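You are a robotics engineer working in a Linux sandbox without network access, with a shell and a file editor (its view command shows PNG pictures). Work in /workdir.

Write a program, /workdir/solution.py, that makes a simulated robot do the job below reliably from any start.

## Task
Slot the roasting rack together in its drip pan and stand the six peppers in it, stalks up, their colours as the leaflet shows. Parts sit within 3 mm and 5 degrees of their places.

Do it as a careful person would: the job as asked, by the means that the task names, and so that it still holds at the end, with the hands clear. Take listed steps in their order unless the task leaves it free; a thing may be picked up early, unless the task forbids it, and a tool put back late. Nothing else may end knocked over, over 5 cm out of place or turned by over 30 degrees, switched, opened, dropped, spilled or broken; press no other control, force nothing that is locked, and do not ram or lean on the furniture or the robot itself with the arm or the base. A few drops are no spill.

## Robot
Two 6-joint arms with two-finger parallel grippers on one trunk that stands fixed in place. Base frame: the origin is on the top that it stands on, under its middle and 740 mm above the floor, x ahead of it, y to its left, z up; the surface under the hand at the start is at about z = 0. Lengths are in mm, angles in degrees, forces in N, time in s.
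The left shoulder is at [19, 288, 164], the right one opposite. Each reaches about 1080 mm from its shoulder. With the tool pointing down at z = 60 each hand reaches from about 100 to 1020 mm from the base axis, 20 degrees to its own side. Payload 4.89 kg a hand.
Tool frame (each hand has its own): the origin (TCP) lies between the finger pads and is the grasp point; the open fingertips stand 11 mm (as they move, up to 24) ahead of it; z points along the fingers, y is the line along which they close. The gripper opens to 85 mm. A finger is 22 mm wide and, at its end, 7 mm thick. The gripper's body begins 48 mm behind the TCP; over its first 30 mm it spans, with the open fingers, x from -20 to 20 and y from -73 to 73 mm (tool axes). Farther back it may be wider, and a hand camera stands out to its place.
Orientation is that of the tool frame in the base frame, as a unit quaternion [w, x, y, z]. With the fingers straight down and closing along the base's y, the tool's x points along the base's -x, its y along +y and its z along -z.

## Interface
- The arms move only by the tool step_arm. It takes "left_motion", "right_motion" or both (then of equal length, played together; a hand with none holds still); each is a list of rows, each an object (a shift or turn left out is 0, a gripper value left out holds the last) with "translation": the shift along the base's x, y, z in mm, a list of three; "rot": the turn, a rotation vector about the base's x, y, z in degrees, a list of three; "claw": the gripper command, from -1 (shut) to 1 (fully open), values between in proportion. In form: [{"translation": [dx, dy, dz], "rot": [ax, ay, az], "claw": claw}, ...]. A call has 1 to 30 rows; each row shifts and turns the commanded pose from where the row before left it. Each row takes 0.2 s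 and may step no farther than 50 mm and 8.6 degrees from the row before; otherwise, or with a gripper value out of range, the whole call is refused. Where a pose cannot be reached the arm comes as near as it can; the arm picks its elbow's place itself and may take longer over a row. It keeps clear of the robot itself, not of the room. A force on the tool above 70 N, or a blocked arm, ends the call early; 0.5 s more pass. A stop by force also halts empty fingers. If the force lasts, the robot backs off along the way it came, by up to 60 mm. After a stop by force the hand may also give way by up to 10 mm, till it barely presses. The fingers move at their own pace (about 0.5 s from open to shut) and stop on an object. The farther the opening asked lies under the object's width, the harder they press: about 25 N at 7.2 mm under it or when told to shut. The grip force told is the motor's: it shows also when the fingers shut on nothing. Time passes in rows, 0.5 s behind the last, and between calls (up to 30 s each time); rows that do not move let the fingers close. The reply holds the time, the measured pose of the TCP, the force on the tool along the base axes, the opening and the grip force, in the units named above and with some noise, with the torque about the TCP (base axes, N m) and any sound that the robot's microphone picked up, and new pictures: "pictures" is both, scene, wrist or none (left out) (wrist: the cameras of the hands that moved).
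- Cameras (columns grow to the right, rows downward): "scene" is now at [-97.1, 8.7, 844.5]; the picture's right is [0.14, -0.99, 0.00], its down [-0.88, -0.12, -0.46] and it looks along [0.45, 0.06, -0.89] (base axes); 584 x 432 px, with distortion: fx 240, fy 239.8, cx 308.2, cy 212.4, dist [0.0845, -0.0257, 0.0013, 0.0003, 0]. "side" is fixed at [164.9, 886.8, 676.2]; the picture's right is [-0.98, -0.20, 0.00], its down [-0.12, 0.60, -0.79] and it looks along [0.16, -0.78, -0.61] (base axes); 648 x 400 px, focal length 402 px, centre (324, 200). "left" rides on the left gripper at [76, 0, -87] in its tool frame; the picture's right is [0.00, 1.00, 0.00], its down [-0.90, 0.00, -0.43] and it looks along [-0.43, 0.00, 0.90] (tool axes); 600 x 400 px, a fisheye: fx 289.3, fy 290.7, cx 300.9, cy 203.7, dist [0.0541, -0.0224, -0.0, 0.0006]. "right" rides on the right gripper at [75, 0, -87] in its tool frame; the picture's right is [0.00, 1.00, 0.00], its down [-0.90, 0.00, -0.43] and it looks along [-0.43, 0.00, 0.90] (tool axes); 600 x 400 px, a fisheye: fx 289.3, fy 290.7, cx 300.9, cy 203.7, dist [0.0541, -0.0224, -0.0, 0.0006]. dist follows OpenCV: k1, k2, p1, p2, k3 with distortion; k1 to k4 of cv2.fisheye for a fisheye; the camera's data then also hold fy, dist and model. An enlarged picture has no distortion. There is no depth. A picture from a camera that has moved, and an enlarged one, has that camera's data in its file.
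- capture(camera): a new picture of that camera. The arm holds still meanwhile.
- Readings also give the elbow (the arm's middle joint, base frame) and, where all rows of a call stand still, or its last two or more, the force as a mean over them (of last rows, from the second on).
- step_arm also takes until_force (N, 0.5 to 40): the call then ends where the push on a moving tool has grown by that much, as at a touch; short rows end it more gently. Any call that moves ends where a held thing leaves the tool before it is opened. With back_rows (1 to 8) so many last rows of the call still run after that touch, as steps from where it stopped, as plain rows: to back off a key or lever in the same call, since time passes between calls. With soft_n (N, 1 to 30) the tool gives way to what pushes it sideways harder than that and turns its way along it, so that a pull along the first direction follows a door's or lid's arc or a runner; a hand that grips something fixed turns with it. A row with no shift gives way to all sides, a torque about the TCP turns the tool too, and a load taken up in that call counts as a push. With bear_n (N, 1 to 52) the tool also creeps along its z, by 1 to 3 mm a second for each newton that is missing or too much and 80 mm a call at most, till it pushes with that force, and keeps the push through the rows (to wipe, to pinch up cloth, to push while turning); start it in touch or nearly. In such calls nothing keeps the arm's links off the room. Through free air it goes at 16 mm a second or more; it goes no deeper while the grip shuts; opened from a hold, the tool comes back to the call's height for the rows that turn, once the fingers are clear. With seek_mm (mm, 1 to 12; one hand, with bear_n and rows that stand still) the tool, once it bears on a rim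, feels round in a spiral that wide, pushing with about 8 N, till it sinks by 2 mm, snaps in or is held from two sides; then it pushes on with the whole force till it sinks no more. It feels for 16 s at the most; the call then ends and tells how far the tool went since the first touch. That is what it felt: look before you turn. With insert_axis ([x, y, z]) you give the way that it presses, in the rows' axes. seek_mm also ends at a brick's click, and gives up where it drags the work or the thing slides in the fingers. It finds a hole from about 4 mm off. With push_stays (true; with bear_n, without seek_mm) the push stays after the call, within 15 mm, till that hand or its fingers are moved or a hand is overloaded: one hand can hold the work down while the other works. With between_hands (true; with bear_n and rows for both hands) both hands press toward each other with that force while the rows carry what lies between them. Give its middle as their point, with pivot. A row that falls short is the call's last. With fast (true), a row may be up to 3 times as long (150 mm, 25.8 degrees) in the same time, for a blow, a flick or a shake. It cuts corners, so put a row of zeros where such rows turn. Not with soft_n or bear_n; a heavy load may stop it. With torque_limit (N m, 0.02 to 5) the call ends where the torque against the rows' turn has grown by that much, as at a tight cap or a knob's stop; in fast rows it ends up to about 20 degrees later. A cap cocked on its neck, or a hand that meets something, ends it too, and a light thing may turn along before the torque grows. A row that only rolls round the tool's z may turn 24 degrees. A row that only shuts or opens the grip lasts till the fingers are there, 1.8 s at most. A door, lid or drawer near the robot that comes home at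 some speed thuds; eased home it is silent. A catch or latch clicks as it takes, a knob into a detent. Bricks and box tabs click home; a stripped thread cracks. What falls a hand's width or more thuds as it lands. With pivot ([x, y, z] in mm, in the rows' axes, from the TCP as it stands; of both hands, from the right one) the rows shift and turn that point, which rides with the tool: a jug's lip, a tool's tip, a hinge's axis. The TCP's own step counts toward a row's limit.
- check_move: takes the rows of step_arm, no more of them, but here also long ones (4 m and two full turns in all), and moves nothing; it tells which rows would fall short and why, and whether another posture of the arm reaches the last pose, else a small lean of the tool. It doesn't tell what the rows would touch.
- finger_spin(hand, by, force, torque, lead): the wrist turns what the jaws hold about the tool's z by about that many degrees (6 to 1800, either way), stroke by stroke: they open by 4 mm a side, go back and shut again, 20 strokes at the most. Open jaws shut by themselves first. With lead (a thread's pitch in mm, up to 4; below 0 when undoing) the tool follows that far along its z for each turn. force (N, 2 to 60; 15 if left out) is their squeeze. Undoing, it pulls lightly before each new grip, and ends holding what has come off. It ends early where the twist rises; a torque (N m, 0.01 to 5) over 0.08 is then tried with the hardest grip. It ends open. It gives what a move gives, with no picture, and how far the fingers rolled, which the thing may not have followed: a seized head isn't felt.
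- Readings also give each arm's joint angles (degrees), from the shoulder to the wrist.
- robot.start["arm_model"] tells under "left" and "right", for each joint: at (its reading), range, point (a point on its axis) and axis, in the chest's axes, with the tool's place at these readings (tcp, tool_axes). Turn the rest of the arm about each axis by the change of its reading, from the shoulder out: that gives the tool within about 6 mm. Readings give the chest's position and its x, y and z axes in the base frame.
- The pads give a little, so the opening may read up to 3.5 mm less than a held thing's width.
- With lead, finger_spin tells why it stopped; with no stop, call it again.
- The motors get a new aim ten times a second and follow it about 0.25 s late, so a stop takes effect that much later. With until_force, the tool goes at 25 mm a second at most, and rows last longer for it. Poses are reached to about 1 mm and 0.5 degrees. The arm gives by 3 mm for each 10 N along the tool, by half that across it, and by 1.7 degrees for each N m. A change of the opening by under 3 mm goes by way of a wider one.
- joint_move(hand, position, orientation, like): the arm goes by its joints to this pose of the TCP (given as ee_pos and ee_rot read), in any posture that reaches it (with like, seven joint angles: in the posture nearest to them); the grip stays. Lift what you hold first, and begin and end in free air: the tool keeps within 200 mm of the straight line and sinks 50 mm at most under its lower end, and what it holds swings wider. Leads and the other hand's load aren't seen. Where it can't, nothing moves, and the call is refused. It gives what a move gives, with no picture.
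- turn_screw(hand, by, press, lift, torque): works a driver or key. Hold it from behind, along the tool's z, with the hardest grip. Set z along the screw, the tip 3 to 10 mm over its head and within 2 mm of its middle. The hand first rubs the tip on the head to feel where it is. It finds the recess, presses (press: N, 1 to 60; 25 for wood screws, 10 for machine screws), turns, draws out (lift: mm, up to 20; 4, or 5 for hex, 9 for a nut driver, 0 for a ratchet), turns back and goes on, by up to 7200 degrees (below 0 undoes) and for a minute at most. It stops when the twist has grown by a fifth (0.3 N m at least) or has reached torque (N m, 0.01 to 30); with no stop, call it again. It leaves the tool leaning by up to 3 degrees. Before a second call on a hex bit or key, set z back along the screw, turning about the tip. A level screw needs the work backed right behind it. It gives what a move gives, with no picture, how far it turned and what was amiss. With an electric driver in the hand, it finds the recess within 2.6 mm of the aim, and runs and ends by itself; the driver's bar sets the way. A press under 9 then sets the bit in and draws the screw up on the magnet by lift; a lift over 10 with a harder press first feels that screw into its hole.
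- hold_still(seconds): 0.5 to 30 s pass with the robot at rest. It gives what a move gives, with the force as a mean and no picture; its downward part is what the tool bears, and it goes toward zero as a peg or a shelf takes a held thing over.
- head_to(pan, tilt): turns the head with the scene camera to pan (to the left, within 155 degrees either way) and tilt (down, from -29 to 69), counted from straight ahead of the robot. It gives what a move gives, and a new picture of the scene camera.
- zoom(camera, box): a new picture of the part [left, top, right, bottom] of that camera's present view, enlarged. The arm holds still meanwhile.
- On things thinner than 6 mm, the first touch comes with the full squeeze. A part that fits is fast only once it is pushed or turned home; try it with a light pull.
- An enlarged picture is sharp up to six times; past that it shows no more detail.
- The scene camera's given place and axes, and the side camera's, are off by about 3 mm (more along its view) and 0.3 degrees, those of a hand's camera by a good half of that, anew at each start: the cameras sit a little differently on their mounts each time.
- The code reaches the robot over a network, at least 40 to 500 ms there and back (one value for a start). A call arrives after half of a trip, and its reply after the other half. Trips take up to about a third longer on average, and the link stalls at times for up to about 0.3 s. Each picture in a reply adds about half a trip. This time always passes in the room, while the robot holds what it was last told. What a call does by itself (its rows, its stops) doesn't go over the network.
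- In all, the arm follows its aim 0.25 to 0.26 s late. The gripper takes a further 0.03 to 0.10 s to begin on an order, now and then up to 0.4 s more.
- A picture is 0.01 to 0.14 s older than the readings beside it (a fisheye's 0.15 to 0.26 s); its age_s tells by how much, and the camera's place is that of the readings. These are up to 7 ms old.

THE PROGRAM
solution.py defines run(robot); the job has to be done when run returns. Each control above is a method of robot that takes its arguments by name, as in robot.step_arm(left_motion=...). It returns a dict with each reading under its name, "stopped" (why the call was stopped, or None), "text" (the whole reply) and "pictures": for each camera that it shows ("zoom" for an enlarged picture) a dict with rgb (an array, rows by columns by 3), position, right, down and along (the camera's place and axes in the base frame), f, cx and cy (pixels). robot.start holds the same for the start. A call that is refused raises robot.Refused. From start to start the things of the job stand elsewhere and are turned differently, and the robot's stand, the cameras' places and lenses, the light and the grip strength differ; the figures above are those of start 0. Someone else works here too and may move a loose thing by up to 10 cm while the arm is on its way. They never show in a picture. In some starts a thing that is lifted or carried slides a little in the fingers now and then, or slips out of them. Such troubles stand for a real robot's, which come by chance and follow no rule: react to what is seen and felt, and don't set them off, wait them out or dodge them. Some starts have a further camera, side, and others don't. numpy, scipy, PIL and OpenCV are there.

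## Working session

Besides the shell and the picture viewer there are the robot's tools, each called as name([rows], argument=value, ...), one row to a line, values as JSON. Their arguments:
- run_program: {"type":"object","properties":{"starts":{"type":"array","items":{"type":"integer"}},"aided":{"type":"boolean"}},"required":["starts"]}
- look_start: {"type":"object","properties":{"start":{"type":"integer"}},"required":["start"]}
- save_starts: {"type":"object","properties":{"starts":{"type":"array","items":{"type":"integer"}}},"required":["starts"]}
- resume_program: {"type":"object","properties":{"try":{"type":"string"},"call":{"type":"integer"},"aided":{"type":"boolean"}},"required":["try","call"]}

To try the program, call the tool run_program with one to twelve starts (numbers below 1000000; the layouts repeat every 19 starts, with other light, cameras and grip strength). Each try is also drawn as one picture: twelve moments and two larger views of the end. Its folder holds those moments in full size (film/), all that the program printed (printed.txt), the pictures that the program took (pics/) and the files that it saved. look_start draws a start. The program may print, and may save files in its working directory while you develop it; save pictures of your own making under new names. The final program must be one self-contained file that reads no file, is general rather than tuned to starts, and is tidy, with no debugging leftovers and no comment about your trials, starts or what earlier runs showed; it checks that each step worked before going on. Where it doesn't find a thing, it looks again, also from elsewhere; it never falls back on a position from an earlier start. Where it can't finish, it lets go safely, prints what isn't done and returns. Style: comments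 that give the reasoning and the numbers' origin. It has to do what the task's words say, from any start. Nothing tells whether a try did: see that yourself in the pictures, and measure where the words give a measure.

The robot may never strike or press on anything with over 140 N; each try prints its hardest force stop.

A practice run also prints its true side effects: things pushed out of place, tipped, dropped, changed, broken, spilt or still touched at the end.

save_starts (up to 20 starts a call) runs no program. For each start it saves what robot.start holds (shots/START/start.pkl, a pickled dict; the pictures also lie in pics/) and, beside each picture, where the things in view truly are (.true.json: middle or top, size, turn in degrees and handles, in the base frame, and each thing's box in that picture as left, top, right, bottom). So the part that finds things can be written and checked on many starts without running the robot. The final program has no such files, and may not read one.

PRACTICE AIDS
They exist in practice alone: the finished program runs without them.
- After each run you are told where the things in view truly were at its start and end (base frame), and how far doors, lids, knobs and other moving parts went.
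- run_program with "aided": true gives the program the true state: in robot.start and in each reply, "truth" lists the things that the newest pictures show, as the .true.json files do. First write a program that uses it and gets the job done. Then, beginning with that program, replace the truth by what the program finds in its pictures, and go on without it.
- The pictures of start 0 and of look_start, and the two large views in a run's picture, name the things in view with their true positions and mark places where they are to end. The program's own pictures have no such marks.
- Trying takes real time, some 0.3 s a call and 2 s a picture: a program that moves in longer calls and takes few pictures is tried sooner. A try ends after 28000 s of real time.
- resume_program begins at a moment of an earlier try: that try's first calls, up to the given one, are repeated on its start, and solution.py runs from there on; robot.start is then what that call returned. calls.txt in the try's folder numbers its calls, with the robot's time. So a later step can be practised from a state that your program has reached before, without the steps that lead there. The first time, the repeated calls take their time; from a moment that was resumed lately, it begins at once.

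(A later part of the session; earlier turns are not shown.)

```bash
cd /workdir && cat src/10_geom.py src/20_kin.py src/30_hand.py
```

```text
import contextlib
import functools
import itertools
from typing import NamedTuple

import cv2
import numpy as np
from scipy import linalg, ndimage
from scipy.spatial.transform import Rotation

# --------------------------------------------------------------------------------------------
# Poses. Lengths are in mm and angles in degrees; a pose is a 4 x 4 matrix.
# --------------------------------------------------------------------------------------------

UP = np.array([0.0, 0.0, 1.0])
DOWN = np.diag([-1.0, 1.0, -1.0, 1.0])  # fingers straight down, closing along y


def shift(x=0.0, y=0.0, z=0.0):
    pose = np.eye(4)
    pose[:3, 3] = x, y, z
    return pose


def turn(x=0.0, y=0.0, z=0.0):
    pose = np.eye(4)
    pose[:3, :3] = cv2.Rodrigues(np.radians([x, y, z]))[0]
    return pose


def inverse(pose):
    back = np.eye(4)
    back[:3, :3] = pose[:3, :3].T
    back[:3, 3] = -pose[:3, :3].T @ pose[:3, 3]
    return back


def apply(pose, points):
    return np.asarray(points, float) @ pose[:3, :3].T + pose[:3, 3]


def unit(vector):
    vector = np.asarray(vector, float)
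    return vector / np.maximum(np.linalg.norm(vector, axis=-1, keepdims=True), 1e-9)


def frame(origin, z_axis, x_hint):
    """The pose with this z axis whose x axis comes nearest to the hint."""
    z_axis = unit(z_axis)
    y_axis = unit(np.cross(z_axis, x_hint))
    pose = shift(*origin)
    pose[:3, :3] = np.stack([np.cross(y_axis, z_axis), y_axis, z_axis], 1)
    return pose


def difference(start, end):
    """The shift and the rotation vector, along the base's axes, from one pose to another."""
    rotation = Rotation.from_matrix(end[:3, :3] @ start[:3, :3].T)
    return end[:3, 3] - start[:3, 3], rotation.as_rotvec(degrees=True)


def apart(start, end):
    """The distance and the angle between two poses."""
    step, spin = difference(start, end)
    return float(np.linalg.norm(step)), float(np.linalg.norm(spin))


def moved(pose, step, spin=(0.0, 0.0, 0.0)):
    """The pose shifted along the base's axes and turned about its own origin."""
    new = turn(*spin) @ pose
    new[:3, 3] = pose[:3, 3] + step
    return new


def raised(pose, height):
    return shift(z=height) @ pose


def backed(pose, distance):
    """A tool pose drawn back along its own axis."""
    return pose @ shift(z=-distance)


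def about(point, rotation):
    return shift(*point) @ rotation @ shift(*-np.asarray(point, float))


def line(start, end, step_mm, step_deg):
    """Evenly spaced poses after start, up to and including end."""
    step, spin = difference(start, end)
    count = int(np.ceil(max(np.linalg.norm(step) / step_mm, np.linalg.norm(spin) / step_deg, 1e-6)))
    return [moved(start, step * k / count, spin * k / count) for k in range(1, count + 1)]


def heading(pose):
    return float(np.degrees(np.arctan2(pose[1, 0], pose[0, 0])))


def lean(pose):
    """How far the pose's z axis is from pointing straight up."""
    return float(np.degrees(np.arccos(np.clip(pose[2, 2], -1.0, 1.0))))


def box(pose, x, y, z):
    """A solid box, given by its spans in the frame of pose, as (centre pose, half sizes)."""
    spans = np.array([x, y, z], float)
    return pose @ shift(*spans.mean(1)), np.abs(spans[:, 1] - spans[:, 0]) / 2


def box_distance(points, boxes):
    """The signed distance from each point to the nearest of the boxes."""
    nearest = np.full(points.shape[:-1], 1e4)
    for pose, half in boxes:
        out = np.abs((points - pose[:3, 3]) @ pose[:3, :3]) - half
        inside = np.minimum(out.max(-1), 0.0)
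        nearest = np.minimum(nearest, np.linalg.norm(np.maximum(out, 0.0), axis=-1) + inside)
    return nearest


def ground(points, boxes):
    """The height of whatever is uppermost at each point's place: a box's top, or the table."""
    height = np.zeros(len(points))
    for pose, half in boxes:
        extent = np.abs(pose[:3, :3]) @ half
        level = np.column_stack([points[:, :2], np.full(len(points), pose[2, 3])])
        over = box_distance(level, [(pose, half)]) < 1.0
        height[over] = np.maximum(height[over], pose[2, 3] + extent[2])
    return height


def hidden(eye, points, boxes):
    """Which of the points one of the boxes hides from the eye."""
    blocked = np.zeros(len(points), bool)
    for pose, half in boxes:
        origin = (eye - pose[:3, 3]) @ pose[:3, :3]
        ray = (points - eye) @ pose[:3, :3]
        ray[np.abs(ray) < 1e-9] = 1e-9
        low, high = (-half - origin) / ray, (half - origin) / ray
        enter, leave = np.minimum(low, high).max(1), np.maximum(low, high).min(1)
        blocked |= (enter < leave) & (enter < 1.0) & (leave > 0.0)
    return blocked


# --------------------------------------------------------------------------------------------
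# The arms: kinematics and clearance. The link lengths and joint ranges are those of
# robot.start["arm_model"]; the left arm is the right one mirrored in y.
# --------------------------------------------------------------------------------------------

SHOULDER = np.array([60.0, -420.0, 164.0])
UPPER_ARM, FOREARM, WRIST_OFFSET, WRIST_LINK, TOOL_LENGTH = 425.0, 392.0, 134.0, 100.0, 242.0
MIRROR = {"right": np.array([1.0, 1.0, 1.0]), "left": np.array([1.0, -1.0, 1.0])}
# Some degrees inside the real ranges; joint 5 also stays off 0, where the wrist is singular.
JOINT_LOW = np.array([-165.0, -90.0, 14.0, -60.0, 14.0, -170.0])
JOINT_HIGH = np.array([165.0, 105.0, 160.0, 267.0, 164.0, 170.0])
# Folded up over its own base, where an idle arm is out of the other's way and of the head's view.
PARKED = np.array([-12.0, -22.0, 82.0, 60.0, 90.0, 0.0])

CAMERA_IN_TOOL = frame([76.0, 0.0, -87.0], [-0.43, 0.0, 0.903], [0.0, 1.0, 0.0])
FULL_OPENING = 85.0

LINKS = ("base", "shoulder", "upper", "elbow", "fore", "wrist1", "wrist2", "wrist3", "palm",
         "knuckles", "tips", "camera")
LINK_RADII = np.array([60.0, 60.0, 50.0, 55.0, 38.0, 40.0, 40.0, 40.0, 40.0, 22.0, 12.0, 20.0])
# The last four of these links, in the tool frame.
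HAND_CAPSULES = np.array([[[0, 0, -142], [0, 0, -95]], [[0, -50, -65], [0, 50, -65]],
                          [[0, -42, 0], [0, 42, 0]], [[82, 0, -98], [30, 0, -130]]], float)
# The head's mast: its clamp at the origin, the bracket and the pole behind it.
MAST = np.array([[[0.0, 0.0, 0.0], [0.0, 0.0, 70.0]], [[20.0, 0.0, 80.0], [-100.0, 0.0, 80.0]],
                 [[-100.0, 0.0, 80.0], [-100.0, 0.0, 850.0]]])
MAST_RADII = np.array([55.0, 40.0, 40.0])
SELF_PAIRS = np.array([(a, b) for a in range(3) for b in range(5, 12)]
                      + [(0, 4), (1, 4), (4, 9), (4, 10), (4, 11)])
# check_move lets these capsules come to about 40 mm of each other, and the controller stops there.
# It lets the two hands come as near as they like, so a smaller margin is kept between them.
SELF_MARGIN, MAST_MARGIN, OTHER_MARGIN, HANDS_MARGIN = 44.0, 36.0, 43.0, 10.0


def skeleton(side, joints):
    """For rows of joint angles: the tool poses, and the ends of one capsule for each of LINKS."""
    q = np.radians(np.atleast_2d(joints)).T[:, :, None]
    out = np.concatenate([np.cos(q[0]), np.sin(q[0]), 0 * q[0]], 1)
    across = np.cross(UP, out)
    upper = out * np.sin(q[1]) + UP * np.cos(q[1])
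    fore = out * np.sin(q[1] + q[2]) + UP * np.cos(q[1] + q[2])
    pitch = q[1] + q[2] - q[3]
    link = out * np.cos(pitch) - UP * np.sin(pitch)
    z = across * np.cos(q[4]) - np.cross(link, across) * np.sin(q[4])
    x = -link * np.cos(q[5]) - np.cross(z, link) * np.sin(q[5])
    y = np.cross(z, x)
    base = SHOULDER + 0 * out
    shoulder = base + 138 * across
    elbow = base + 7 * across + UPPER_ARM * upper
    wrist1 = elbow + FOREARM * fore
    wrist2 = wrist1 + (WRIST_OFFSET - 7) * across
    wrist3 = wrist2 + WRIST_LINK * link
    tcp = wrist3 + TOOL_LENGTH * z
    capsules = np.array([
        (base - 164 * UP, base + 20 * UP), (shoulder - 100 * across, shoulder + 20 * across),
        (shoulder, shoulder + 400 * upper), (elbow + 20 * across, elbow + 140 * across),
        (elbow + 10 * fore, elbow + 390 * fore), (wrist1 - 20 * across, wrist1 + 120 * across),
        (wrist2 - 10 * link, wrist2 + 110 * link), (wrist3 - 20 * z, wrist3 + 100 * z)])
    sign = MIRROR[side]
    poses = np.tile(np.eye(4), (len(tcp), 1, 1))
    poses[:, :3] = np.stack([x, y * sign[1], z, tcp], 2) * sign[:, None]
    hand = np.einsum("nij,klj->nkli", poses[:, :3, :3], HAND_CAPSULES) + poses[:, None, None, :3, 3]
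    return poses, np.concatenate([capsules.transpose(2, 0, 1, 3) * sign, hand], 1)


def solve_all(side, poses):
    """For each tool pose the joint angles, elbow up and wrist unflipped; NaN where there are none."""
    def dot(a, b):
        return (a * b).sum(1)

    x, _, z, tcp = (np.asarray(poses)[:, :3] * MIRROR[side][:, None]).transpose(2, 0, 1)
    wrist = tcp - TOOL_LENGTH * z - SHOULDER
    radius = np.maximum(np.hypot(wrist[:, 0], wrist[:, 1]), WRIST_OFFSET)
    pan = np.arctan2(wrist[:, 1], wrist[:, 0]) - np.arcsin(WRIST_OFFSET / radius)
    out = np.column_stack([np.cos(pan), np.sin(pan), 0 * pan])
    across = np.column_stack([-np.sin(pan), np.cos(pan), 0 * pan])
    pitch = np.arctan2(-dot(z, out), -z[:, 2])
    link = out * np.cos(pitch)[:, None] - UP * np.sin(pitch)[:, None]
    reach, height = dot(wrist - WRIST_LINK * link, out), wrist[:, 2] - WRIST_LINK * link[:, 2]
    cosine = (reach ** 2 + height ** 2 - UPPER_ARM ** 2 - FOREARM ** 2) / (2 * UPPER_ARM * FOREARM)
    bend = np.arccos(np.clip(cosine, -1, 1))
    lift = np.arctan2(reach, height) - np.arctan2(FOREARM * np.sin(bend), UPPER_ARM + FOREARM * cosine)
    joints = np.degrees([pan, lift, bend, lift + bend - pitch, np.arccos(np.clip(dot(z, across), -1, 1)),
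                         np.arctan2(-dot(x, np.cross(z, link)), -dot(x, link))]).T
    joints[:, 3] = (joints[:, 3] + 76) % 360 - 76
    joints[(radius < WRIST_OFFSET + 15) | ((joints < JOINT_LOW) | (joints > JOINT_HIGH)).any(1)] = np.nan
    return joints


def segment_distance(first, second):
    """The distances between segments, each given by its two ends in the second last axis."""
    u, v = first[..., 1, :] - first[..., 0, :], second[..., 1, :] - second[..., 0, :]
    w = first[..., 0, :] - second[..., 0, :]
    uu, vv, uv = (u * u).sum(-1) + 1e-9, (v * v).sum(-1) + 1e-9, (u * v).sum(-1)
    uw, vw = (u * w).sum(-1), (v * w).sum(-1)
    s = np.clip((uv * vw - vv * uw) / (uu * vv - uv * uv + 1e-6), 0, 1)
    t = np.clip((uv * s + vw) / vv, 0, 1)
    s = np.clip((uv * t - uw) / uu, 0, 1)
    return np.linalg.norm(w + s[..., None] * u - t[..., None] * v, axis=-1)


def finger_pivot(opening):
    """Where a finger hinges on its 57.5 mm link, along the tool's z; its tip is 44.5 mm farther.

    This gives the stated 11 mm ahead of the TCP when open and 24 mm when shut."""
    return -77.5 + np.sqrt(57.5 ** 2 - (opening / 2 - 5.7) ** 2)


def fingertip(opening):
    return finger_pivot(opening) + 44.5


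@functools.cache
def gripper_balls(opening):
    """The gripper at this opening as balls (x, y, z, radius) in the tool frame."""
    gap, pivot = opening / 2, finger_pivot(opening)
    share = 1 - opening / FULL_OPENING
    balls = [(x, gap + 3.7, z, 3.7) for x in (-7.5, 0, 7.5)
             for z in np.linspace(pivot + 8, pivot + 41.5, 7)]
    # The outer linkage runs from the finger's heel over the knuckle to the palm.
    corners = np.array([[gap + 8, pivot + 4], [gap + 25, pivot - 6],
                        [63 - 8 * share, -87 + 23 * share], [31, -84]])
    for a, b in zip(corners, corners[1:]):
        balls += [(x, y, z, 8.0) for x in (-7, 7) for y, z in np.linspace(a, b, 4)]
    balls += [(x, y, z, 6.0) for x in (-14, 0, 14)
              for y, z in np.linspace([gap + 7.5, pivot], [13, -77], 6)]
    balls += [(x, -y, z, r) for x, y, z, r in balls]
    balls += [(x, y, -80, 17.0) for x in (-12, 12) for y in (-24, 0, 24)]
    balls += [(0, 0, -105, 42.0), (0, 0, -135, 40.0), (-42, 0, -113, 26.0), (83, 0, -100, 22.0),
              (55, 0, -120, 12.0)]
    return np.array(balls, float)


def carried(pose, balls):
    return np.column_stack([apply(pose, balls[:, :3]), balls[:, 3]])


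def arm_balls(side, joints, pose, opening):
    """A whole arm as balls in the base frame, for what it hides from the cameras."""
    capsules = skeleton(side, joints)[1][0]
    balls = [(*point, radius) for (a, b), radius in zip(capsules[:8], LINK_RADII + 5)
             for point in np.linspace(a, b, 2 + int(np.linalg.norm(b - a) / 35))]
    return np.vstack([balls, carried(pose, gripper_balls(round(opening)))])


def body_clearance(capsules, other):
    """How far an arm keeps from itself, the mast and the other arm's capsules, less the margins."""
    own = (segment_distance(capsules[:, SELF_PAIRS[:, 0]], capsules[:, SELF_PAIRS[:, 1]])
           - LINK_RADII[SELF_PAIRS].sum(1) - SELF_MARGIN)
    own[:, -1] += 10  # the camera may come nearer to its own forearm
    mast = segment_distance(capsules[:, 1:, None], MAST) - MAST_RADII - MAST_MARGIN
    arm = segment_distance(capsules[:, 1:, None], other[:, None]) - LINK_RADII - OTHER_MARGIN
    arm[:, -4:, -4:] += OTHER_MARGIN - HANDS_MARGIN
    rest = np.minimum(mast.min(2), arm.min(2)) - LINK_RADII[1:]
    return np.minimum(own.min(1), rest.min(1))


def hands_clearance(first, second):
    """How far two hands at these tool poses keep from each other, less the margin."""
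    gaps = segment_distance(apply(first, HAND_CAPSULES)[:, None], apply(second, HAND_CAPSULES))
    return (gaps - LINK_RADII[-4:] - LINK_RADII[-4:, None]).min() - HANDS_MARGIN


def load_clearance(poses, capsules, other, load):
    """How far a carried thing keeps from the mast, the other arm and its own, less 20 mm."""
    points = np.einsum("nij,mj->nmi", poses[:, :3, :3], load[::3, :3]) + poses[:, None, :3, 3]
    fixed = np.concatenate([MAST, other[0]])
    bodies = np.concatenate([np.broadcast_to(fixed, (len(poses), *fixed.shape)), capsules[:, :5]], 1)
    gaps = segment_distance(np.stack([points, points], 2)[:, :, None], bodies[:, None])
    return (gaps - np.concatenate([MAST_RADII, LINK_RADII, LINK_RADII[:5]])).min((1, 2)) - 20


def room_clearance(poses, capsules, balls, boxes):
    """How far the hand's balls keep from the table and the boxes.

    The arm's links count as 20 mm thicker, and keep over the cloths that lie about (60 mm high)."""
    points = np.einsum("nij,mj->nmi", poses[:, :3, :3], balls[:, :3]) + poses[:, None, :3, 3]
    low, high = points.min((0, 1)) - 90, points.max((0, 1)) + 90
    near = [(pose, half) for pose, half in boxes
            if np.all(np.abs(pose[:3, 3] - (low + high) / 2)
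                      < (high - low) / 2 + np.abs(pose[:3, :3]) @ half)]
    hand = np.minimum(box_distance(points, near), points[..., 2]) - balls[:, 3]
    along = np.linspace(0, 1, 6)[:, None]
    links = capsules[:, 3:8, :1] * (1 - along) + capsules[:, 3:8, 1:] * along
    tall = [(pose, half) for pose, half in boxes if pose[2, 3] + np.abs(pose[2, :3]) @ half > 55]
    arm = np.minimum(box_distance(links, tall), links[..., 2] - 55) - LINK_RADII[3:8, None] - 20
    return np.minimum(hand.min(1), arm.min((1, 2)))


def joint_steps(start, end, step):
    """Evenly spaced joint angles after start; the big joints swing the hand most, so count more."""
    count = int(np.ceil(np.abs((end - start) * [2, 2, 1.6, 1, 1, 0.7]).max() / step + 1e-6))
    return np.linspace(start, end, count + 1)[1:]


def find_path(start, goal, clearance):
    """Corner points of a clear way through joint space (two random trees that meet), or None.

    Start and goal may be nearer to things than the way between them has to keep."""
    ends = np.array([start, goal])
    slack = np.minimum(clearance(ends) - 2.0, 0.0)

    def free(a, b):
        steps = joint_steps(a, b, 2.5)
        away = np.abs(steps[:, None] - ends).max(2)
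        allowed = (slack * np.clip(1.5 - away / 12.0, 0, 1)).min(1)
        return all(np.all(clearance(steps[k::4]) >= allowed[k::4]) for k in range(min(4, len(steps))))

    if free(start, goal):
        return [start, goal]
    random = np.random.default_rng(0)
    low = np.maximum(ends.min(0) - [30, 45, 55, 55, 40, 30], JOINT_LOW)
    high = np.minimum(ends.max(0) + [30, 15, 20, 40, 40, 30], JOINT_HIGH)
    trees = [[[start]], [[goal]]]
    for attempt in range(500):
        grown, other = trees[attempt % 2], trees[1 - attempt % 2]
        aim = random.uniform(low, high)
        branch = min(grown, key=lambda b: np.linalg.norm(b[-1] - aim))
        aim = branch[-1] + (aim - branch[-1]) * min(1.0, random.uniform(15, 70) / np.linalg.norm(aim - branch[-1]))
        if clearance(aim[None])[0] < 0 or not free(branch[-1], aim):
            continue
        grown.append(branch + [aim])
        meet = min(other, key=lambda b: np.linalg.norm(b[-1] - aim))
        if free(aim, meet[-1]):
            path = (grown[-1] + meet[::-1])[::1 - 2 * (attempt % 2)]
            return shorten(path, free, random)
    return None


def shorten(path, free, random):
    """Cuts the corners of a path wherever the straight way is clear."""
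    for _ in range(25):
        if len(path) < 3:
            break
        i, j = sorted(random.choice(len(path) - 1, 2, replace=False))
        a, b = (path[k] + (path[k + 1] - path[k]) * random.uniform() for k in (i, j))
        if free(a, b):
            path = path[:i + 1] + [a, b] + path[j + 1:]
    kept = [path[0]]
    for k in range(1, len(path) - 1):
        if not free(kept[-1], path[k + 1]):
            kept.append(path[k])
    return kept + [path[-1]]


# --------------------------------------------------------------------------------------------
# Moving one hand
# --------------------------------------------------------------------------------------------

class Setback(Exception):
    """A step did not work out; the caller looks again and tries anew."""


class NoWay(Setback):
    """No clear way was found for an arm, which has not moved."""


NO_LOAD = np.zeros((0, 4))
APPROACH = 50.0  # the straight way in to a grasp, and out again
TALLEST = 115.0  # the filled rack, with its stalks
LONGEST_ROW = 48.0, 8.4  # just under the 50 mm and 8.6 degrees that step_arm takes


def rows_through(poses):
    steps = [difference(a, b) for a, b in zip(poses, poses[1:])]
    return [{"translation": step.tolist(), "rot": spin.tolist()} for step, spin in steps]


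class Hand:
    def __init__(self, robot, side):
        self.robot, self.side = robot, side
        self.other = None
        self.part, self.grip = None, None  # what it holds, and the tool's pose in that thing's frame
        self.mount = None  # from the camera's stated pose to its true one, once that is measured
        self.note(robot.start)
        self.aim = self.pose  # the commanded pose, from which the rows of the next call count

    def note(self, reply):
        w, x, y, z = reply[self.side + "_ee_rot"]
        self.pose = shift(*reply[self.side + "_ee_pos"])
        self.pose[:3, :3] = Rotation.from_quat([x, y, z, w]).as_matrix()
        self.joints = np.delete(np.array(reply[self.side + "_joint angles"], float), 2)
        self.opening = float(np.clip(reply[self.side + "_width"], 0, FULL_OPENING))
        if self.part:
            self.part.pose = self.pose @ inverse(self.grip)

    @property
    def load(self):
        return carried(inverse(self.grip), self.part.balls) if self.part else NO_LOAD

    @property
    def loose(self):
        """The opening that lets go of what it holds, with little room taken."""
        return min(max(self.opening + 7.5, 24.0), FULL_OPENING)

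    def feels_part(self):
        """Whether something keeps the fingers from closing as far as they were told to."""
        return self.opening > SQUEEZE[self.part.kind] + 1.5

    def is_off(self, goal):
        distance, angle = apart(self.pose, goal)
        return distance > 8 or angle > 4

    def play(self, poses, opening=None, **options):
        """Moves through the poses, one to a row. Returns whether a touch ended it early."""
        for first in range(0, len(poses), 30):
            some = poses[first:first + 30]
            rows = rows_through([self.aim] + some)
            if opening is not None:
                rows[0]["claw"] = float(np.clip(2 * opening / FULL_OPENING - 1, -1, 1))
            try:
                reply = self.robot.step_arm(**{self.side + "_motion": rows}, **options)
            except self.robot.Refused as refusal:
                raise Setback(f"a move of the {self.side} hand was refused: {refusal}") from refusal
            self.note(reply)
            self.other.note(reply)
            stopped = reply["stopped"]
            if not stopped and self.is_off(some[-1]):  # a second reading tells a jolt from a block
                self.note(self.robot.hold_still(seconds=0.5))
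                stopped = "it fell short" if self.is_off(some[-1]) else None
            self.aim = self.pose if stopped else some[-1]
            for hand in (self, self.other):
                if hand.part and not hand.feels_part():
                    raise Setback(f"the {hand.part.name} has slipped out of the {hand.side} hand")
            if stopped and "until_force" in options and reply["stopped"]:
                return True
            if stopped:
                raise Setback(f"the {self.side} hand was stopped: {stopped}")
        return False

    def rest(self):
        """A picture is up to 0.26 s old and the arm lags as much, so it has to stand first."""
        self.play([self.aim] * 2)

    def set_opening(self, opening):
        self.play([self.aim] * 4, opening)

    def go(self, goal, step=15.0):
        """A straight move through free air."""
        self.play(line(self.aim, goal, step, step / 5) + [goal])

    def feel(self, goal, force, step):
        """A straight move that ends at a touch; returns whether it did.

        The stop comes 0.3 s late and the arm gives 0.3 mm a newton, so that each mm of a row's
        step adds some 5 N. Below 4 N the readings' noise passes for a touch."""
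        return self.play(line(self.aim, goal, step, step), until_force=force)

    def creep(self, way, goal, distances):
        """Feels its way through way(goal, distance), taking out its error; returns whether it touched.

        Friction leaves the hand up to 1.5 mm off, to a side that depends on how it last moved. So
        the error is measured while it keeps going one way, and not at rest, where it would wind up."""
        self.go(way(goal, distances[0]), 7.0)
        step, spin = np.zeros((2, 3))
        for distance in distances[1:]:
            wanted = way(goal, distance)
            if self.feel(moved(wanted, step, spin), 8.0, 3.0):
                return True
            step, spin = (step, spin) + 0.8 * np.array(difference(self.pose, wanted))
        return False

    def let_go(self):
        """Eases the grip first, so that the part settles between the pads, and then backs off."""
        self.part, openings = None, (self.opening + 5, self.loose)
        for opening in openings:
            self.set_opening(opening)
        self.go(backed(self.aim, APPROACH), 12.0)

    def rise(self, boxes):
        """Backs empty fingers out from among things, and goes up over all that is on the table."""
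        if not self.part and self.clearance(self.joints[None], boxes, 12.0, self.opening)[0] < 0:
            ways = [(backed, raised)] * 2
        else:
            ways = []
        lowest = carried(self.aim, np.vstack([gripper_balls(round(self.opening)), self.load]))[:, 2].min()
        ways += [(raised, backed)] * int(np.ceil((TALLEST + 20 - lowest) / 25))
        for choice in ways:
            goals = [goal for goal in (way(self.aim, 25.0) for way in choice)
                     if self.reaches([goal], [], self.opening, other=self.other.joints) > -4]
            if not goals or self.feel(goals[0], 15.0, 5.0):
                return

    def clearance(self, joints, boxes, margin, opening, load=NO_LOAD, other=None):
        """The room that is left, beyond the margins, at each row of joint angles."""
        poses, capsules = skeleton(self.side, joints)
        others = skeleton(self.other.side, self.other.joints if other is None else other)[1]
        balls = np.vstack([gripper_balls(round(opening)), load])
        room = np.minimum(body_clearance(capsules, others),
                          room_clearance(poses, capsules, balls, boxes) - margin)
        return np.minimum(room, load_clearance(poses, capsules, others, load)) if len(load) else room

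    def reaches(self, poses, boxes, opening, load=NO_LOAD, other=PARKED):
        """The least clearance along straight moves through the poses; below 0 it can't be done."""
        if np.isnan(solve_all(self.side, poses)).any():
            return -np.inf
        joints = solve_all(self.side, sum((line(a, b, 12.0, 6.0) for a, b in zip(poses, poses[1:])), poses[:1]))
        if not np.all(np.abs(np.diff(joints, axis=0)) < 30):
            return -np.inf
        return float(self.clearance(joints, boxes, 0.0, opening, load, other).min())

    def is_allowed(self, poses):
        """Whether the robot's own check finds that it would not fall short on this way."""
        rows = rows_through([self.aim] + poses[::-1 - len(poses) // 30][::-1])
        with contextlib.suppress(self.robot.Refused):  # too long a way to be checked
            return "fall short" not in self.robot.check_move(**{self.side + "_motion": rows})["text"]
        return True

    def paced(self, path, goal):
        """Rows' poses along a path of joint angles; with a load, slower and with gentle ends."""
        fine = np.vstack([joint_steps(a, b, 0.5) for a, b in zip(path, path[1:])])
        pace = 0.6 if self.part else 1.0
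        poses, last = [], self.aim
        for pose in skeleton(self.side, fine)[0]:
            step = pose[:3, 3] - last[:3, 3]
            angle = np.degrees(np.arccos(np.clip((np.sum(pose[:3, :3] * last[:3, :3]) - 1) / 2, -1, 1)))
            ease = min(1.0, 0.4 + 0.3 * len(poses), 0.4 + np.linalg.norm(goal[:3, 3] - pose[:3, 3]) / 80)
            if max(np.linalg.norm(step) / 38, angle / 7) >= pace * ease:
                poses += line(last, pose, *LONGEST_ROW)
                last = pose
        return poses + line(last, goal, *LONGEST_ROW)

    def travel(self, goal, boxes, opening=None):
        """Goes to this pose on a way that keeps 20 mm off everything, or 12 where that is all there is."""
        joints, load = solve_all(self.side, [goal])[0], self.load
        opening = self.opening if opening is None else opening
        # Near things the fingers stay as they are; they change where there is room for it.
        roomy = self.clearance(self.joints[None], boxes, 5.0, max(self.opening, opening))[0] > 0
        on_way = self.opening if self.part or (opening > self.opening and not roomy) else opening
        for spare in (8.0, 0.0, 25.0) * int(np.isfinite(joints).all()):
            path = find_path(self.joints, joints, lambda q: self.clearance(q, boxes, 12.0, on_way, load) - spare)
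            if path and self.is_allowed(poses := self.paced(path, goal)):
                break
        else:
            raise NoWay(f"there is no clear way for the {self.side} arm")
        self.play(poses + [goal] * 3, None if self.part else on_way)
        if not self.part and abs(self.opening - opening) > 2:
            self.set_opening(opening)
```

```bash
cd /workdir && cat src/40_parts.py src/45_shapes.py
```

```text
# --------------------------------------------------------------------------------------------
# The parts, as measured in enlarged hand-camera pictures. Each has its origin in the middle of
# its underside, x along its length and z up; a pepper has it at its tip, with z to the stalk.
# --------------------------------------------------------------------------------------------

SHEET = 4.0  # thickness of the ends and rails
PAN_FLOOR, SOCKET_TOP, SOCKET_X = 5.0, 25.0, 95.0
END_SHOULDER, END_HEIGHT, NOTCH_Y = 60.0, 82.0, 54.0
RAIL_HEIGHT = 32.0
RACK_TOP = PAN_FLOOR + END_SHOULDER  # ends and rails are flush here and carry the plate
PLATE_THICKNESS, FIN_TOP = 3.0, 28.0
HOLES = [(x, y) for y in (32.0, -32.0) for x in (-56.0, 0.0, 56.0)]
HOLE_RADIUS = 14.9
BOARD_TOP = 10.0
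COLOURS = ("red", "yellow", "green")
# A pepper's radius along its axis, from the tip to the calyx.
PEPPER_Z = np.array([0.0, 2.0, 5.0, 10.0, 18.0, 26.0, 38.0, 48.0, 58.0, 64.0, 70.0, 74.0, 76.0])
PEPPER_RADIUS = np.array([0.5, 3.5, 5.7, 7.9, 10.0, 11.6, 13.0, 14.2, 15.5, 16.0, 15.3, 13.0, 9.0])
PEPPER_SEAT = 48.5  # where it is as wide as a hole

SOLIDS = {
    "pan": [((-125, 125), (-85, 85), (0, PAN_FLOOR))]
    + [((-125, 125), (s * 80, s * 85), (0, 12.5)) for s in (-1, 1)]
    + [((s * 120, s * 125), (-85, 85), (0, 12.5)) for s in (-1, 1)]
    + [((s * 87.5, s * 102.5), (t * 32, t * 73.5), (0, SOCKET_TOP)) for s in (-1, 1) for t in (-1, 1)],
    "end": [((-68, 68), (-2, 2), (0, END_SHOULDER)), ((-16, 16), (-2, 2), (END_SHOULDER, END_HEIGHT))],
    "rail": [((-110, 110), (-2, 2), (0, RAIL_HEIGHT))],
    "plate": [((-108, 108), (-64, 64), (0, PLATE_THICKNESS)), ((-24, 24), (-3, 3), (0, FIN_TOP))],
    "pepper": [((-9, 9), (-9, 9), (0, 20)), ((-13, 13), (-13, 13), (20, 48)),
               ((-15, 15), (-15, 15), (48, 76)), ((-4, 4), (-4, 4), (76, 94))],
    "pepper board": [((-135, 135), (-125, 125), (0, BOARD_TOP))]
    + [((-39, 135), (s * 120, s * 125), (0, 17.5)) for s in (-1, 1)]
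    + [((x, x + 5), (-125, 125), (0, 17.5)) for x in (-39, 130)]
    + [((x - 9, x + 9), (-50, 50), (0, 24)) for x in (-115, -68)],
    "rack board": [((-125, 125), (-125, 125), (0, BOARD_TOP))]
    + [((-60, 60), (y - 9, y + 9), (0, 22)) for y in (-100, -52)],
    # The leaning sheet with its stand as a flight of steps, and the wall behind it.
    "leaflet": [((-212, 212), (z / 2, 195), (z, z + 45)) for z in range(0, 270, 45)]
    + [((-1500, 1500), (195, 400), (0, 1500))],
}
MIDDLES = {"pan": 5.0, "end": 41.0, "rail": 16.0, "plate": 3.0, "pepper": 47.5}
SHEET_OF_LEAFLET = turn(x=63)  # A3, with x to its right and y to its top

# Where the parts belong, in the pan's frame.
SEATS = {"end": [shift(x, 0, PAN_FLOOR) @ turn(z=90) for x in (-SOCKET_X, SOCKET_X)],
         "rail": [shift(0, y, RACK_TOP - RAIL_HEIGHT) for y in (NOTCH_Y, -NOTCH_Y)],
         "plate": [shift(z=RACK_TOP)],
         "pepper": [shift(*hole, RACK_TOP + PLATE_THICKNESS - PEPPER_SEAT) for hole in HOLES]}
# The opening asked for when gripping. Steel takes the full 25 N; a pepper, 31.5 mm wide, gets 19.
SQUEEZE = {"end": 0.0, "rail": 0.0, "plate": 0.0, "pepper": 26.0}
# How far above its seat a part can first touch the rack on its way down.
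ENTRY = {"end": SOCKET_TOP - PAN_FLOOR, "rail": RAIL_HEIGHT, "plate": END_HEIGHT - END_SHOULDER,
         "pepper": PEPPER_SEAT}
HOVER = 30.0  # more than that, while it is not yet known how far it has slid in the fingers


class Part:
    def __init__(self, kind, colour=None):
        self.kind, self.colour = kind, colour
        self.name = f"{colour} {kind}" if colour else kind
        self.tint = TINTS[colour or kind]
        self.pose = None  # while it is not known where it is
        self.last_seen = None
        self.seat = None  # its pose in the pan's frame, once it sits there
        self.riders = []  # the parts that sit in it

    def move_to(self, pose):
        self.pose = pose
        for rider in self.riders:
            rider.pose = pose @ rider.seat

    def lose(self):
        self.last_seen = self.pose
        for part in [self] + self.riders:
            part.pose = None

    def boxes(self, pose=None):
        return [box(self.pose if pose is None else pose, *spans) for spans in SOLIDS[self.kind]]

    def middle(self, pose=None):
        return apply(self.pose if pose is None else pose, [0, 0, MIDDLES.get(self.kind, 0.0)])

    def lowest(self, pose=None):
        balls = carried(self.pose if pose is None else pose, self.balls)
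        return (balls[:, 2] - balls[:, 3]).min()

    def alike(self, pose):
        """The poses that look the same as this one. A lying pepper's first has its x axis up."""
        if self.kind != "pepper":
            return [pose, pose @ turn(z=180)]
        level = frame(pose[:3, 3], pose[:3, 2], UP if lean(pose) > 30 else [1, 0, 0])
        return [level @ turn(z=roll) for roll in range(0, 360, 20)]

    def nearest(self, wanted, pose=None):
        """The look-alike of the wanted pose that takes the least turning."""
        pose = self.pose if pose is None else pose
        if self.kind == "pepper":
            return frame(wanted[:3, 3], wanted[:3, 2], pose[:3, 0])
        return min(self.alike(wanted), key=lambda same: apart(pose, same)[1])

    def within(self, wanted, distance, angle, pose=None):
        """Whether its middle is that near to where it is wanted, and it is turned no more."""
        pose = self.pose if pose is None else pose
        return (np.linalg.norm(self.middle(pose) - self.middle(wanted)) <= distance
                and apart(pose, self.nearest(wanted, pose))[1] <= angle)

    def balls(self):
        """The part as balls (x, y, z, radius) in its own frame, for when it is carried."""
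        if self.kind == "pepper":
            heights = np.array([6.0, 14.0, 24.0, 36.0, 48.0, 62.0])
            radii = np.interp(heights, PEPPER_Z, PEPPER_RADIUS)
            return np.array([(0, 0, z, r) for z, r in zip(heights, radii)] + [(0, 0, 88, 6)])
        spans = SOLIDS[self.kind][0]
        axes = [np.linspace(low + 1.5, high - 1.5, int(np.ceil((high - low) / 16)) + (high - low > 5))
                for low, high in spans]
        return np.array([(*point, 1.5) for point in itertools.product(*axes)])


def mirrored(half):
    """An outline from its right half, which runs upward; the whole runs anticlockwise."""
    return half + [(-x, y) for x, y in half[::-1]]


def rounded(half_x, half_y, radius, steps=3):
    """The outline of a rectangle with round corners, anticlockwise."""
    return [(sx * (half_x - radius) + radius * np.cos(a), sy * (half_y - radius) + radius * np.sin(a))
            for k, (sx, sy) in enumerate([(1, 1), (-1, 1), (-1, -1), (1, -1)])
            for a in np.linspace(k, k + 1, steps + 1) * np.pi / 2]


def along_outline(outline, spacing):
    """Points along an outline with their directions. Short sides count for more, being rare."""
    corners = np.array([(x, y, 0.0) for x, y in outline])
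    for a, b in zip(corners, np.roll(corners, -1, 0)):
        length = np.linalg.norm(b - a)
        count = int(round(length / (spacing if length > 40 else spacing / 2)))
        for share in (np.arange(count) + 0.5) / max(count, 1):
            yield a + share * (b - a), (b - a) / length


def prism(outline, low, high, pose=np.eye(4)):
    """Samples of the edges of an extruded outline: point, direction and the two faces' normals."""
    rows = []
    for point, direction in along_outline(outline, 6.0):
        out = np.cross(direction, UP)
        rows += [(point + high * UP, direction, out, UP), (point + low * UP, direction, out, -UP)]
    corners = np.array([(x, y, 0.0) for x, y in outline])
    sides = unit(np.roll(corners, -1, 0) - corners)
    for corner, before, after in zip(corners, np.roll(sides, 1, 0), sides):
        if np.cross(before, after)[2] > 0.55:
            for z in np.linspace(low, high, max(2, int((high - low) / 4)) + 2)[1:-1]:
                rows.append((corner + z * UP, UP, np.cross(before, UP), np.cross(after, UP)))
    rows = np.array(rows) @ pose[:3, :3].T
    rows[:, 0] += pose[:3, 3]
    return rows


def plate_edges():
    circle = [(np.cos(a), -np.sin(a)) for a in np.radians(np.arange(0, 360, 22.5))]
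    outlines = [rounded(108, 64, 4.0, 1)]
    outlines += [np.array(circle) * HOLE_RADIUS / 0.981 + hole for hole in HOLES]
    outlines += [[(x - 3, -16.75), (x - 3, 16.75), (x + 3, 16.75), (x + 3, -16.75)] for x in (-95, 95)]
    fin = prism([(24, -3), (24, 3), (-24, 3), (-24, -3)], PLATE_THICKNESS, FIN_TOP)
    return np.concatenate([prism(outline, 0, PLATE_THICKNESS) for outline in outlines]
                          + [fin[fin[:, 0, 2] > PLATE_THICKNESS + 1]])


def board_edges(kind):
    """The upper edges of a board and of the walls and holders on it."""
    rows = np.concatenate([prism([(x1, y0), (x1, y1), (x0, y1), (x0, y0)], 0, top)
                           for (x0, x1), (y0, y1), (_, top) in
                           (map(sorted, spans) for spans in SOLIDS[kind])])
    covered = box_distance(rows[:, 0] + UP - rows[:, 2], [box(np.eye(4), *s) for s in SOLIDS[kind]]) < 0
    return rows[(rows[:, 3, 2] > 0.9) & ~covered][::2]


def leaflet_edges():
    rows = [(point, direction, unit(np.cross(direction, UP) - 20 * UP), UP)
            for point, direction in along_outline([(210, 0), (210, 297), (-210, 297), (-210, 0)], 10.0)]
    return np.array(rows) @ SHEET_OF_LEAFLET[:3, :3].T


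def pepper_skin():
    """Samples of a pepper's surface: point and normal."""
    heights = np.concatenate([np.arange(0.7, 6, 1.0), np.arange(7, 66, 2.5), np.arange(66, 74, 1.5)])
    radius, above, below = (np.interp(heights + dz, PEPPER_Z, PEPPER_RADIUS) for dz in (0, 0.7, -0.7))
    return np.array([((r * c, r * s, z), unit([c, s, -slope]))
                     for z, r, slope in zip(heights, radius, (above - below) / 1.4)
                     for c, s in zip(np.cos(RING), np.sin(RING))])


def rim_skin():
    """Samples of the upper, outer quarter of the pan's rolled rim: point and normal."""
    rows = []
    for point, direction in along_outline(rounded(123.1, 83.1, 10.2), 6.0):
        for angle in np.radians(np.arange(-5, 90, 5)):
            normal = np.cross(direction, UP) * np.cos(angle) + UP * np.sin(angle)
            rows.append((point + 11.3 * UP + 2.0 * normal, normal))
    return np.array(rows)


RING = np.radians(np.arange(0, 360, 5))
STANDING = turn(x=90)
EDGES = {
    "end": prism(mirrored([(67, 0), (68, 3), (68, 60), (58.5, 60), (56.5, 58), (56.5, 44), (51.5, 44),
                           (51.5, 58), (49.5, 60), (16, 60), (16, 74), (11, 82)]), -2, 2, STANDING),
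    "rail": prism(mirrored([(90.6, 0), (92.6, 3), (92.6, 16), (97.4, 16), (97.4, 3), (99.4, 0),
                            (110, 0), (110, 32)]), -2, 2, STANDING),
    "plate": plate_edges(),
    "pepper board": board_edges("pepper board"),
    "rack board": board_edges("rack board"),
    "leaflet": leaflet_edges(),
}
SKINS = {"pepper": pepper_skin(), "pan": rim_skin()}
# Mixes of red, green and blue in which each thing is brighter than the wood and all else round it.
# Steel mirrors the wood in its upright faces, so its mix holds only for faces that look up.
STEEL = ("end", "rail", "plate")
TINTS = {"pan": (-0.8, 0.0, 0.9), "red": (0.45, -0.9, 0.0), "green": (-0.85, 0.75, -0.25),
         "yellow": (0.0, 0.45, -0.9), "pepper board": (0.2, 0.6, 0.0), "rack board": (0.2, 0.6, 0.0),
         "leaflet": (-0.2, 0.0, 0.8)} | dict.fromkeys(STEEL, (-0.4, 0.0, 1.0))


def contour(kind, pose, eye):
    """The places where a thing shows an edge to the eye, in the base frame.

    Returns the points, the edge's direction, the way out of the thing, and whether the thing's
    tint is to be seen on the inside."""
    local_eye, up = apply(inverse(pose), eye), pose[2, :3]
    if kind in SKINS:
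        points, out = SKINS[kind].transpose(1, 0, 2)
        sight = unit(local_eye - points)
        aslant = np.abs((out * sight).sum(1))
        keep = np.argsort(aslant)[:np.count_nonzero(aslant < np.sin(RING[1] / 2))]
        # Seen along its axis, many samples of a pepper fall together: one in 2 mm is kept.
        keep = keep[np.unique(np.round(sight[keep] * np.linalg.norm(local_eye) / 2), True, axis=0)[1]]
        points, out = points[keep], out[keep]
        direction, tinted = unit(np.cross(out, sight[keep])), np.ones(len(points), bool)
    else:
        points, direction = EDGES[kind][:, 0], EDGES[kind][:, 1]
        normals = EDGES[kind][:, 2:]
        facing = (normals * unit(local_eye - points)[:, None]).sum(2) > 0.06
        # Of the faces in view the more upward one counts as the inside.
        rank = np.where(facing, normals @ up, -2.0)
        inner = rank.argmax(1)
        inside, other = normals[np.arange(len(points)), inner], normals[np.arange(len(points)), 1 - inner]
        out = unit(other - inside * (other * inside).sum(1, keepdims=True))
        tinted = (rank.min(1) < 0.6) & ((rank.max(1) > 0.6) | (kind not in STEEL))
        keep = facing.any(1)
        points, direction, out, tinted = points[keep], direction[keep], out[keep], tinted[keep]
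    return apply(pose, points), direction @ pose[:3, :3].T, out @ pose[:3, :3].T, tinted
```

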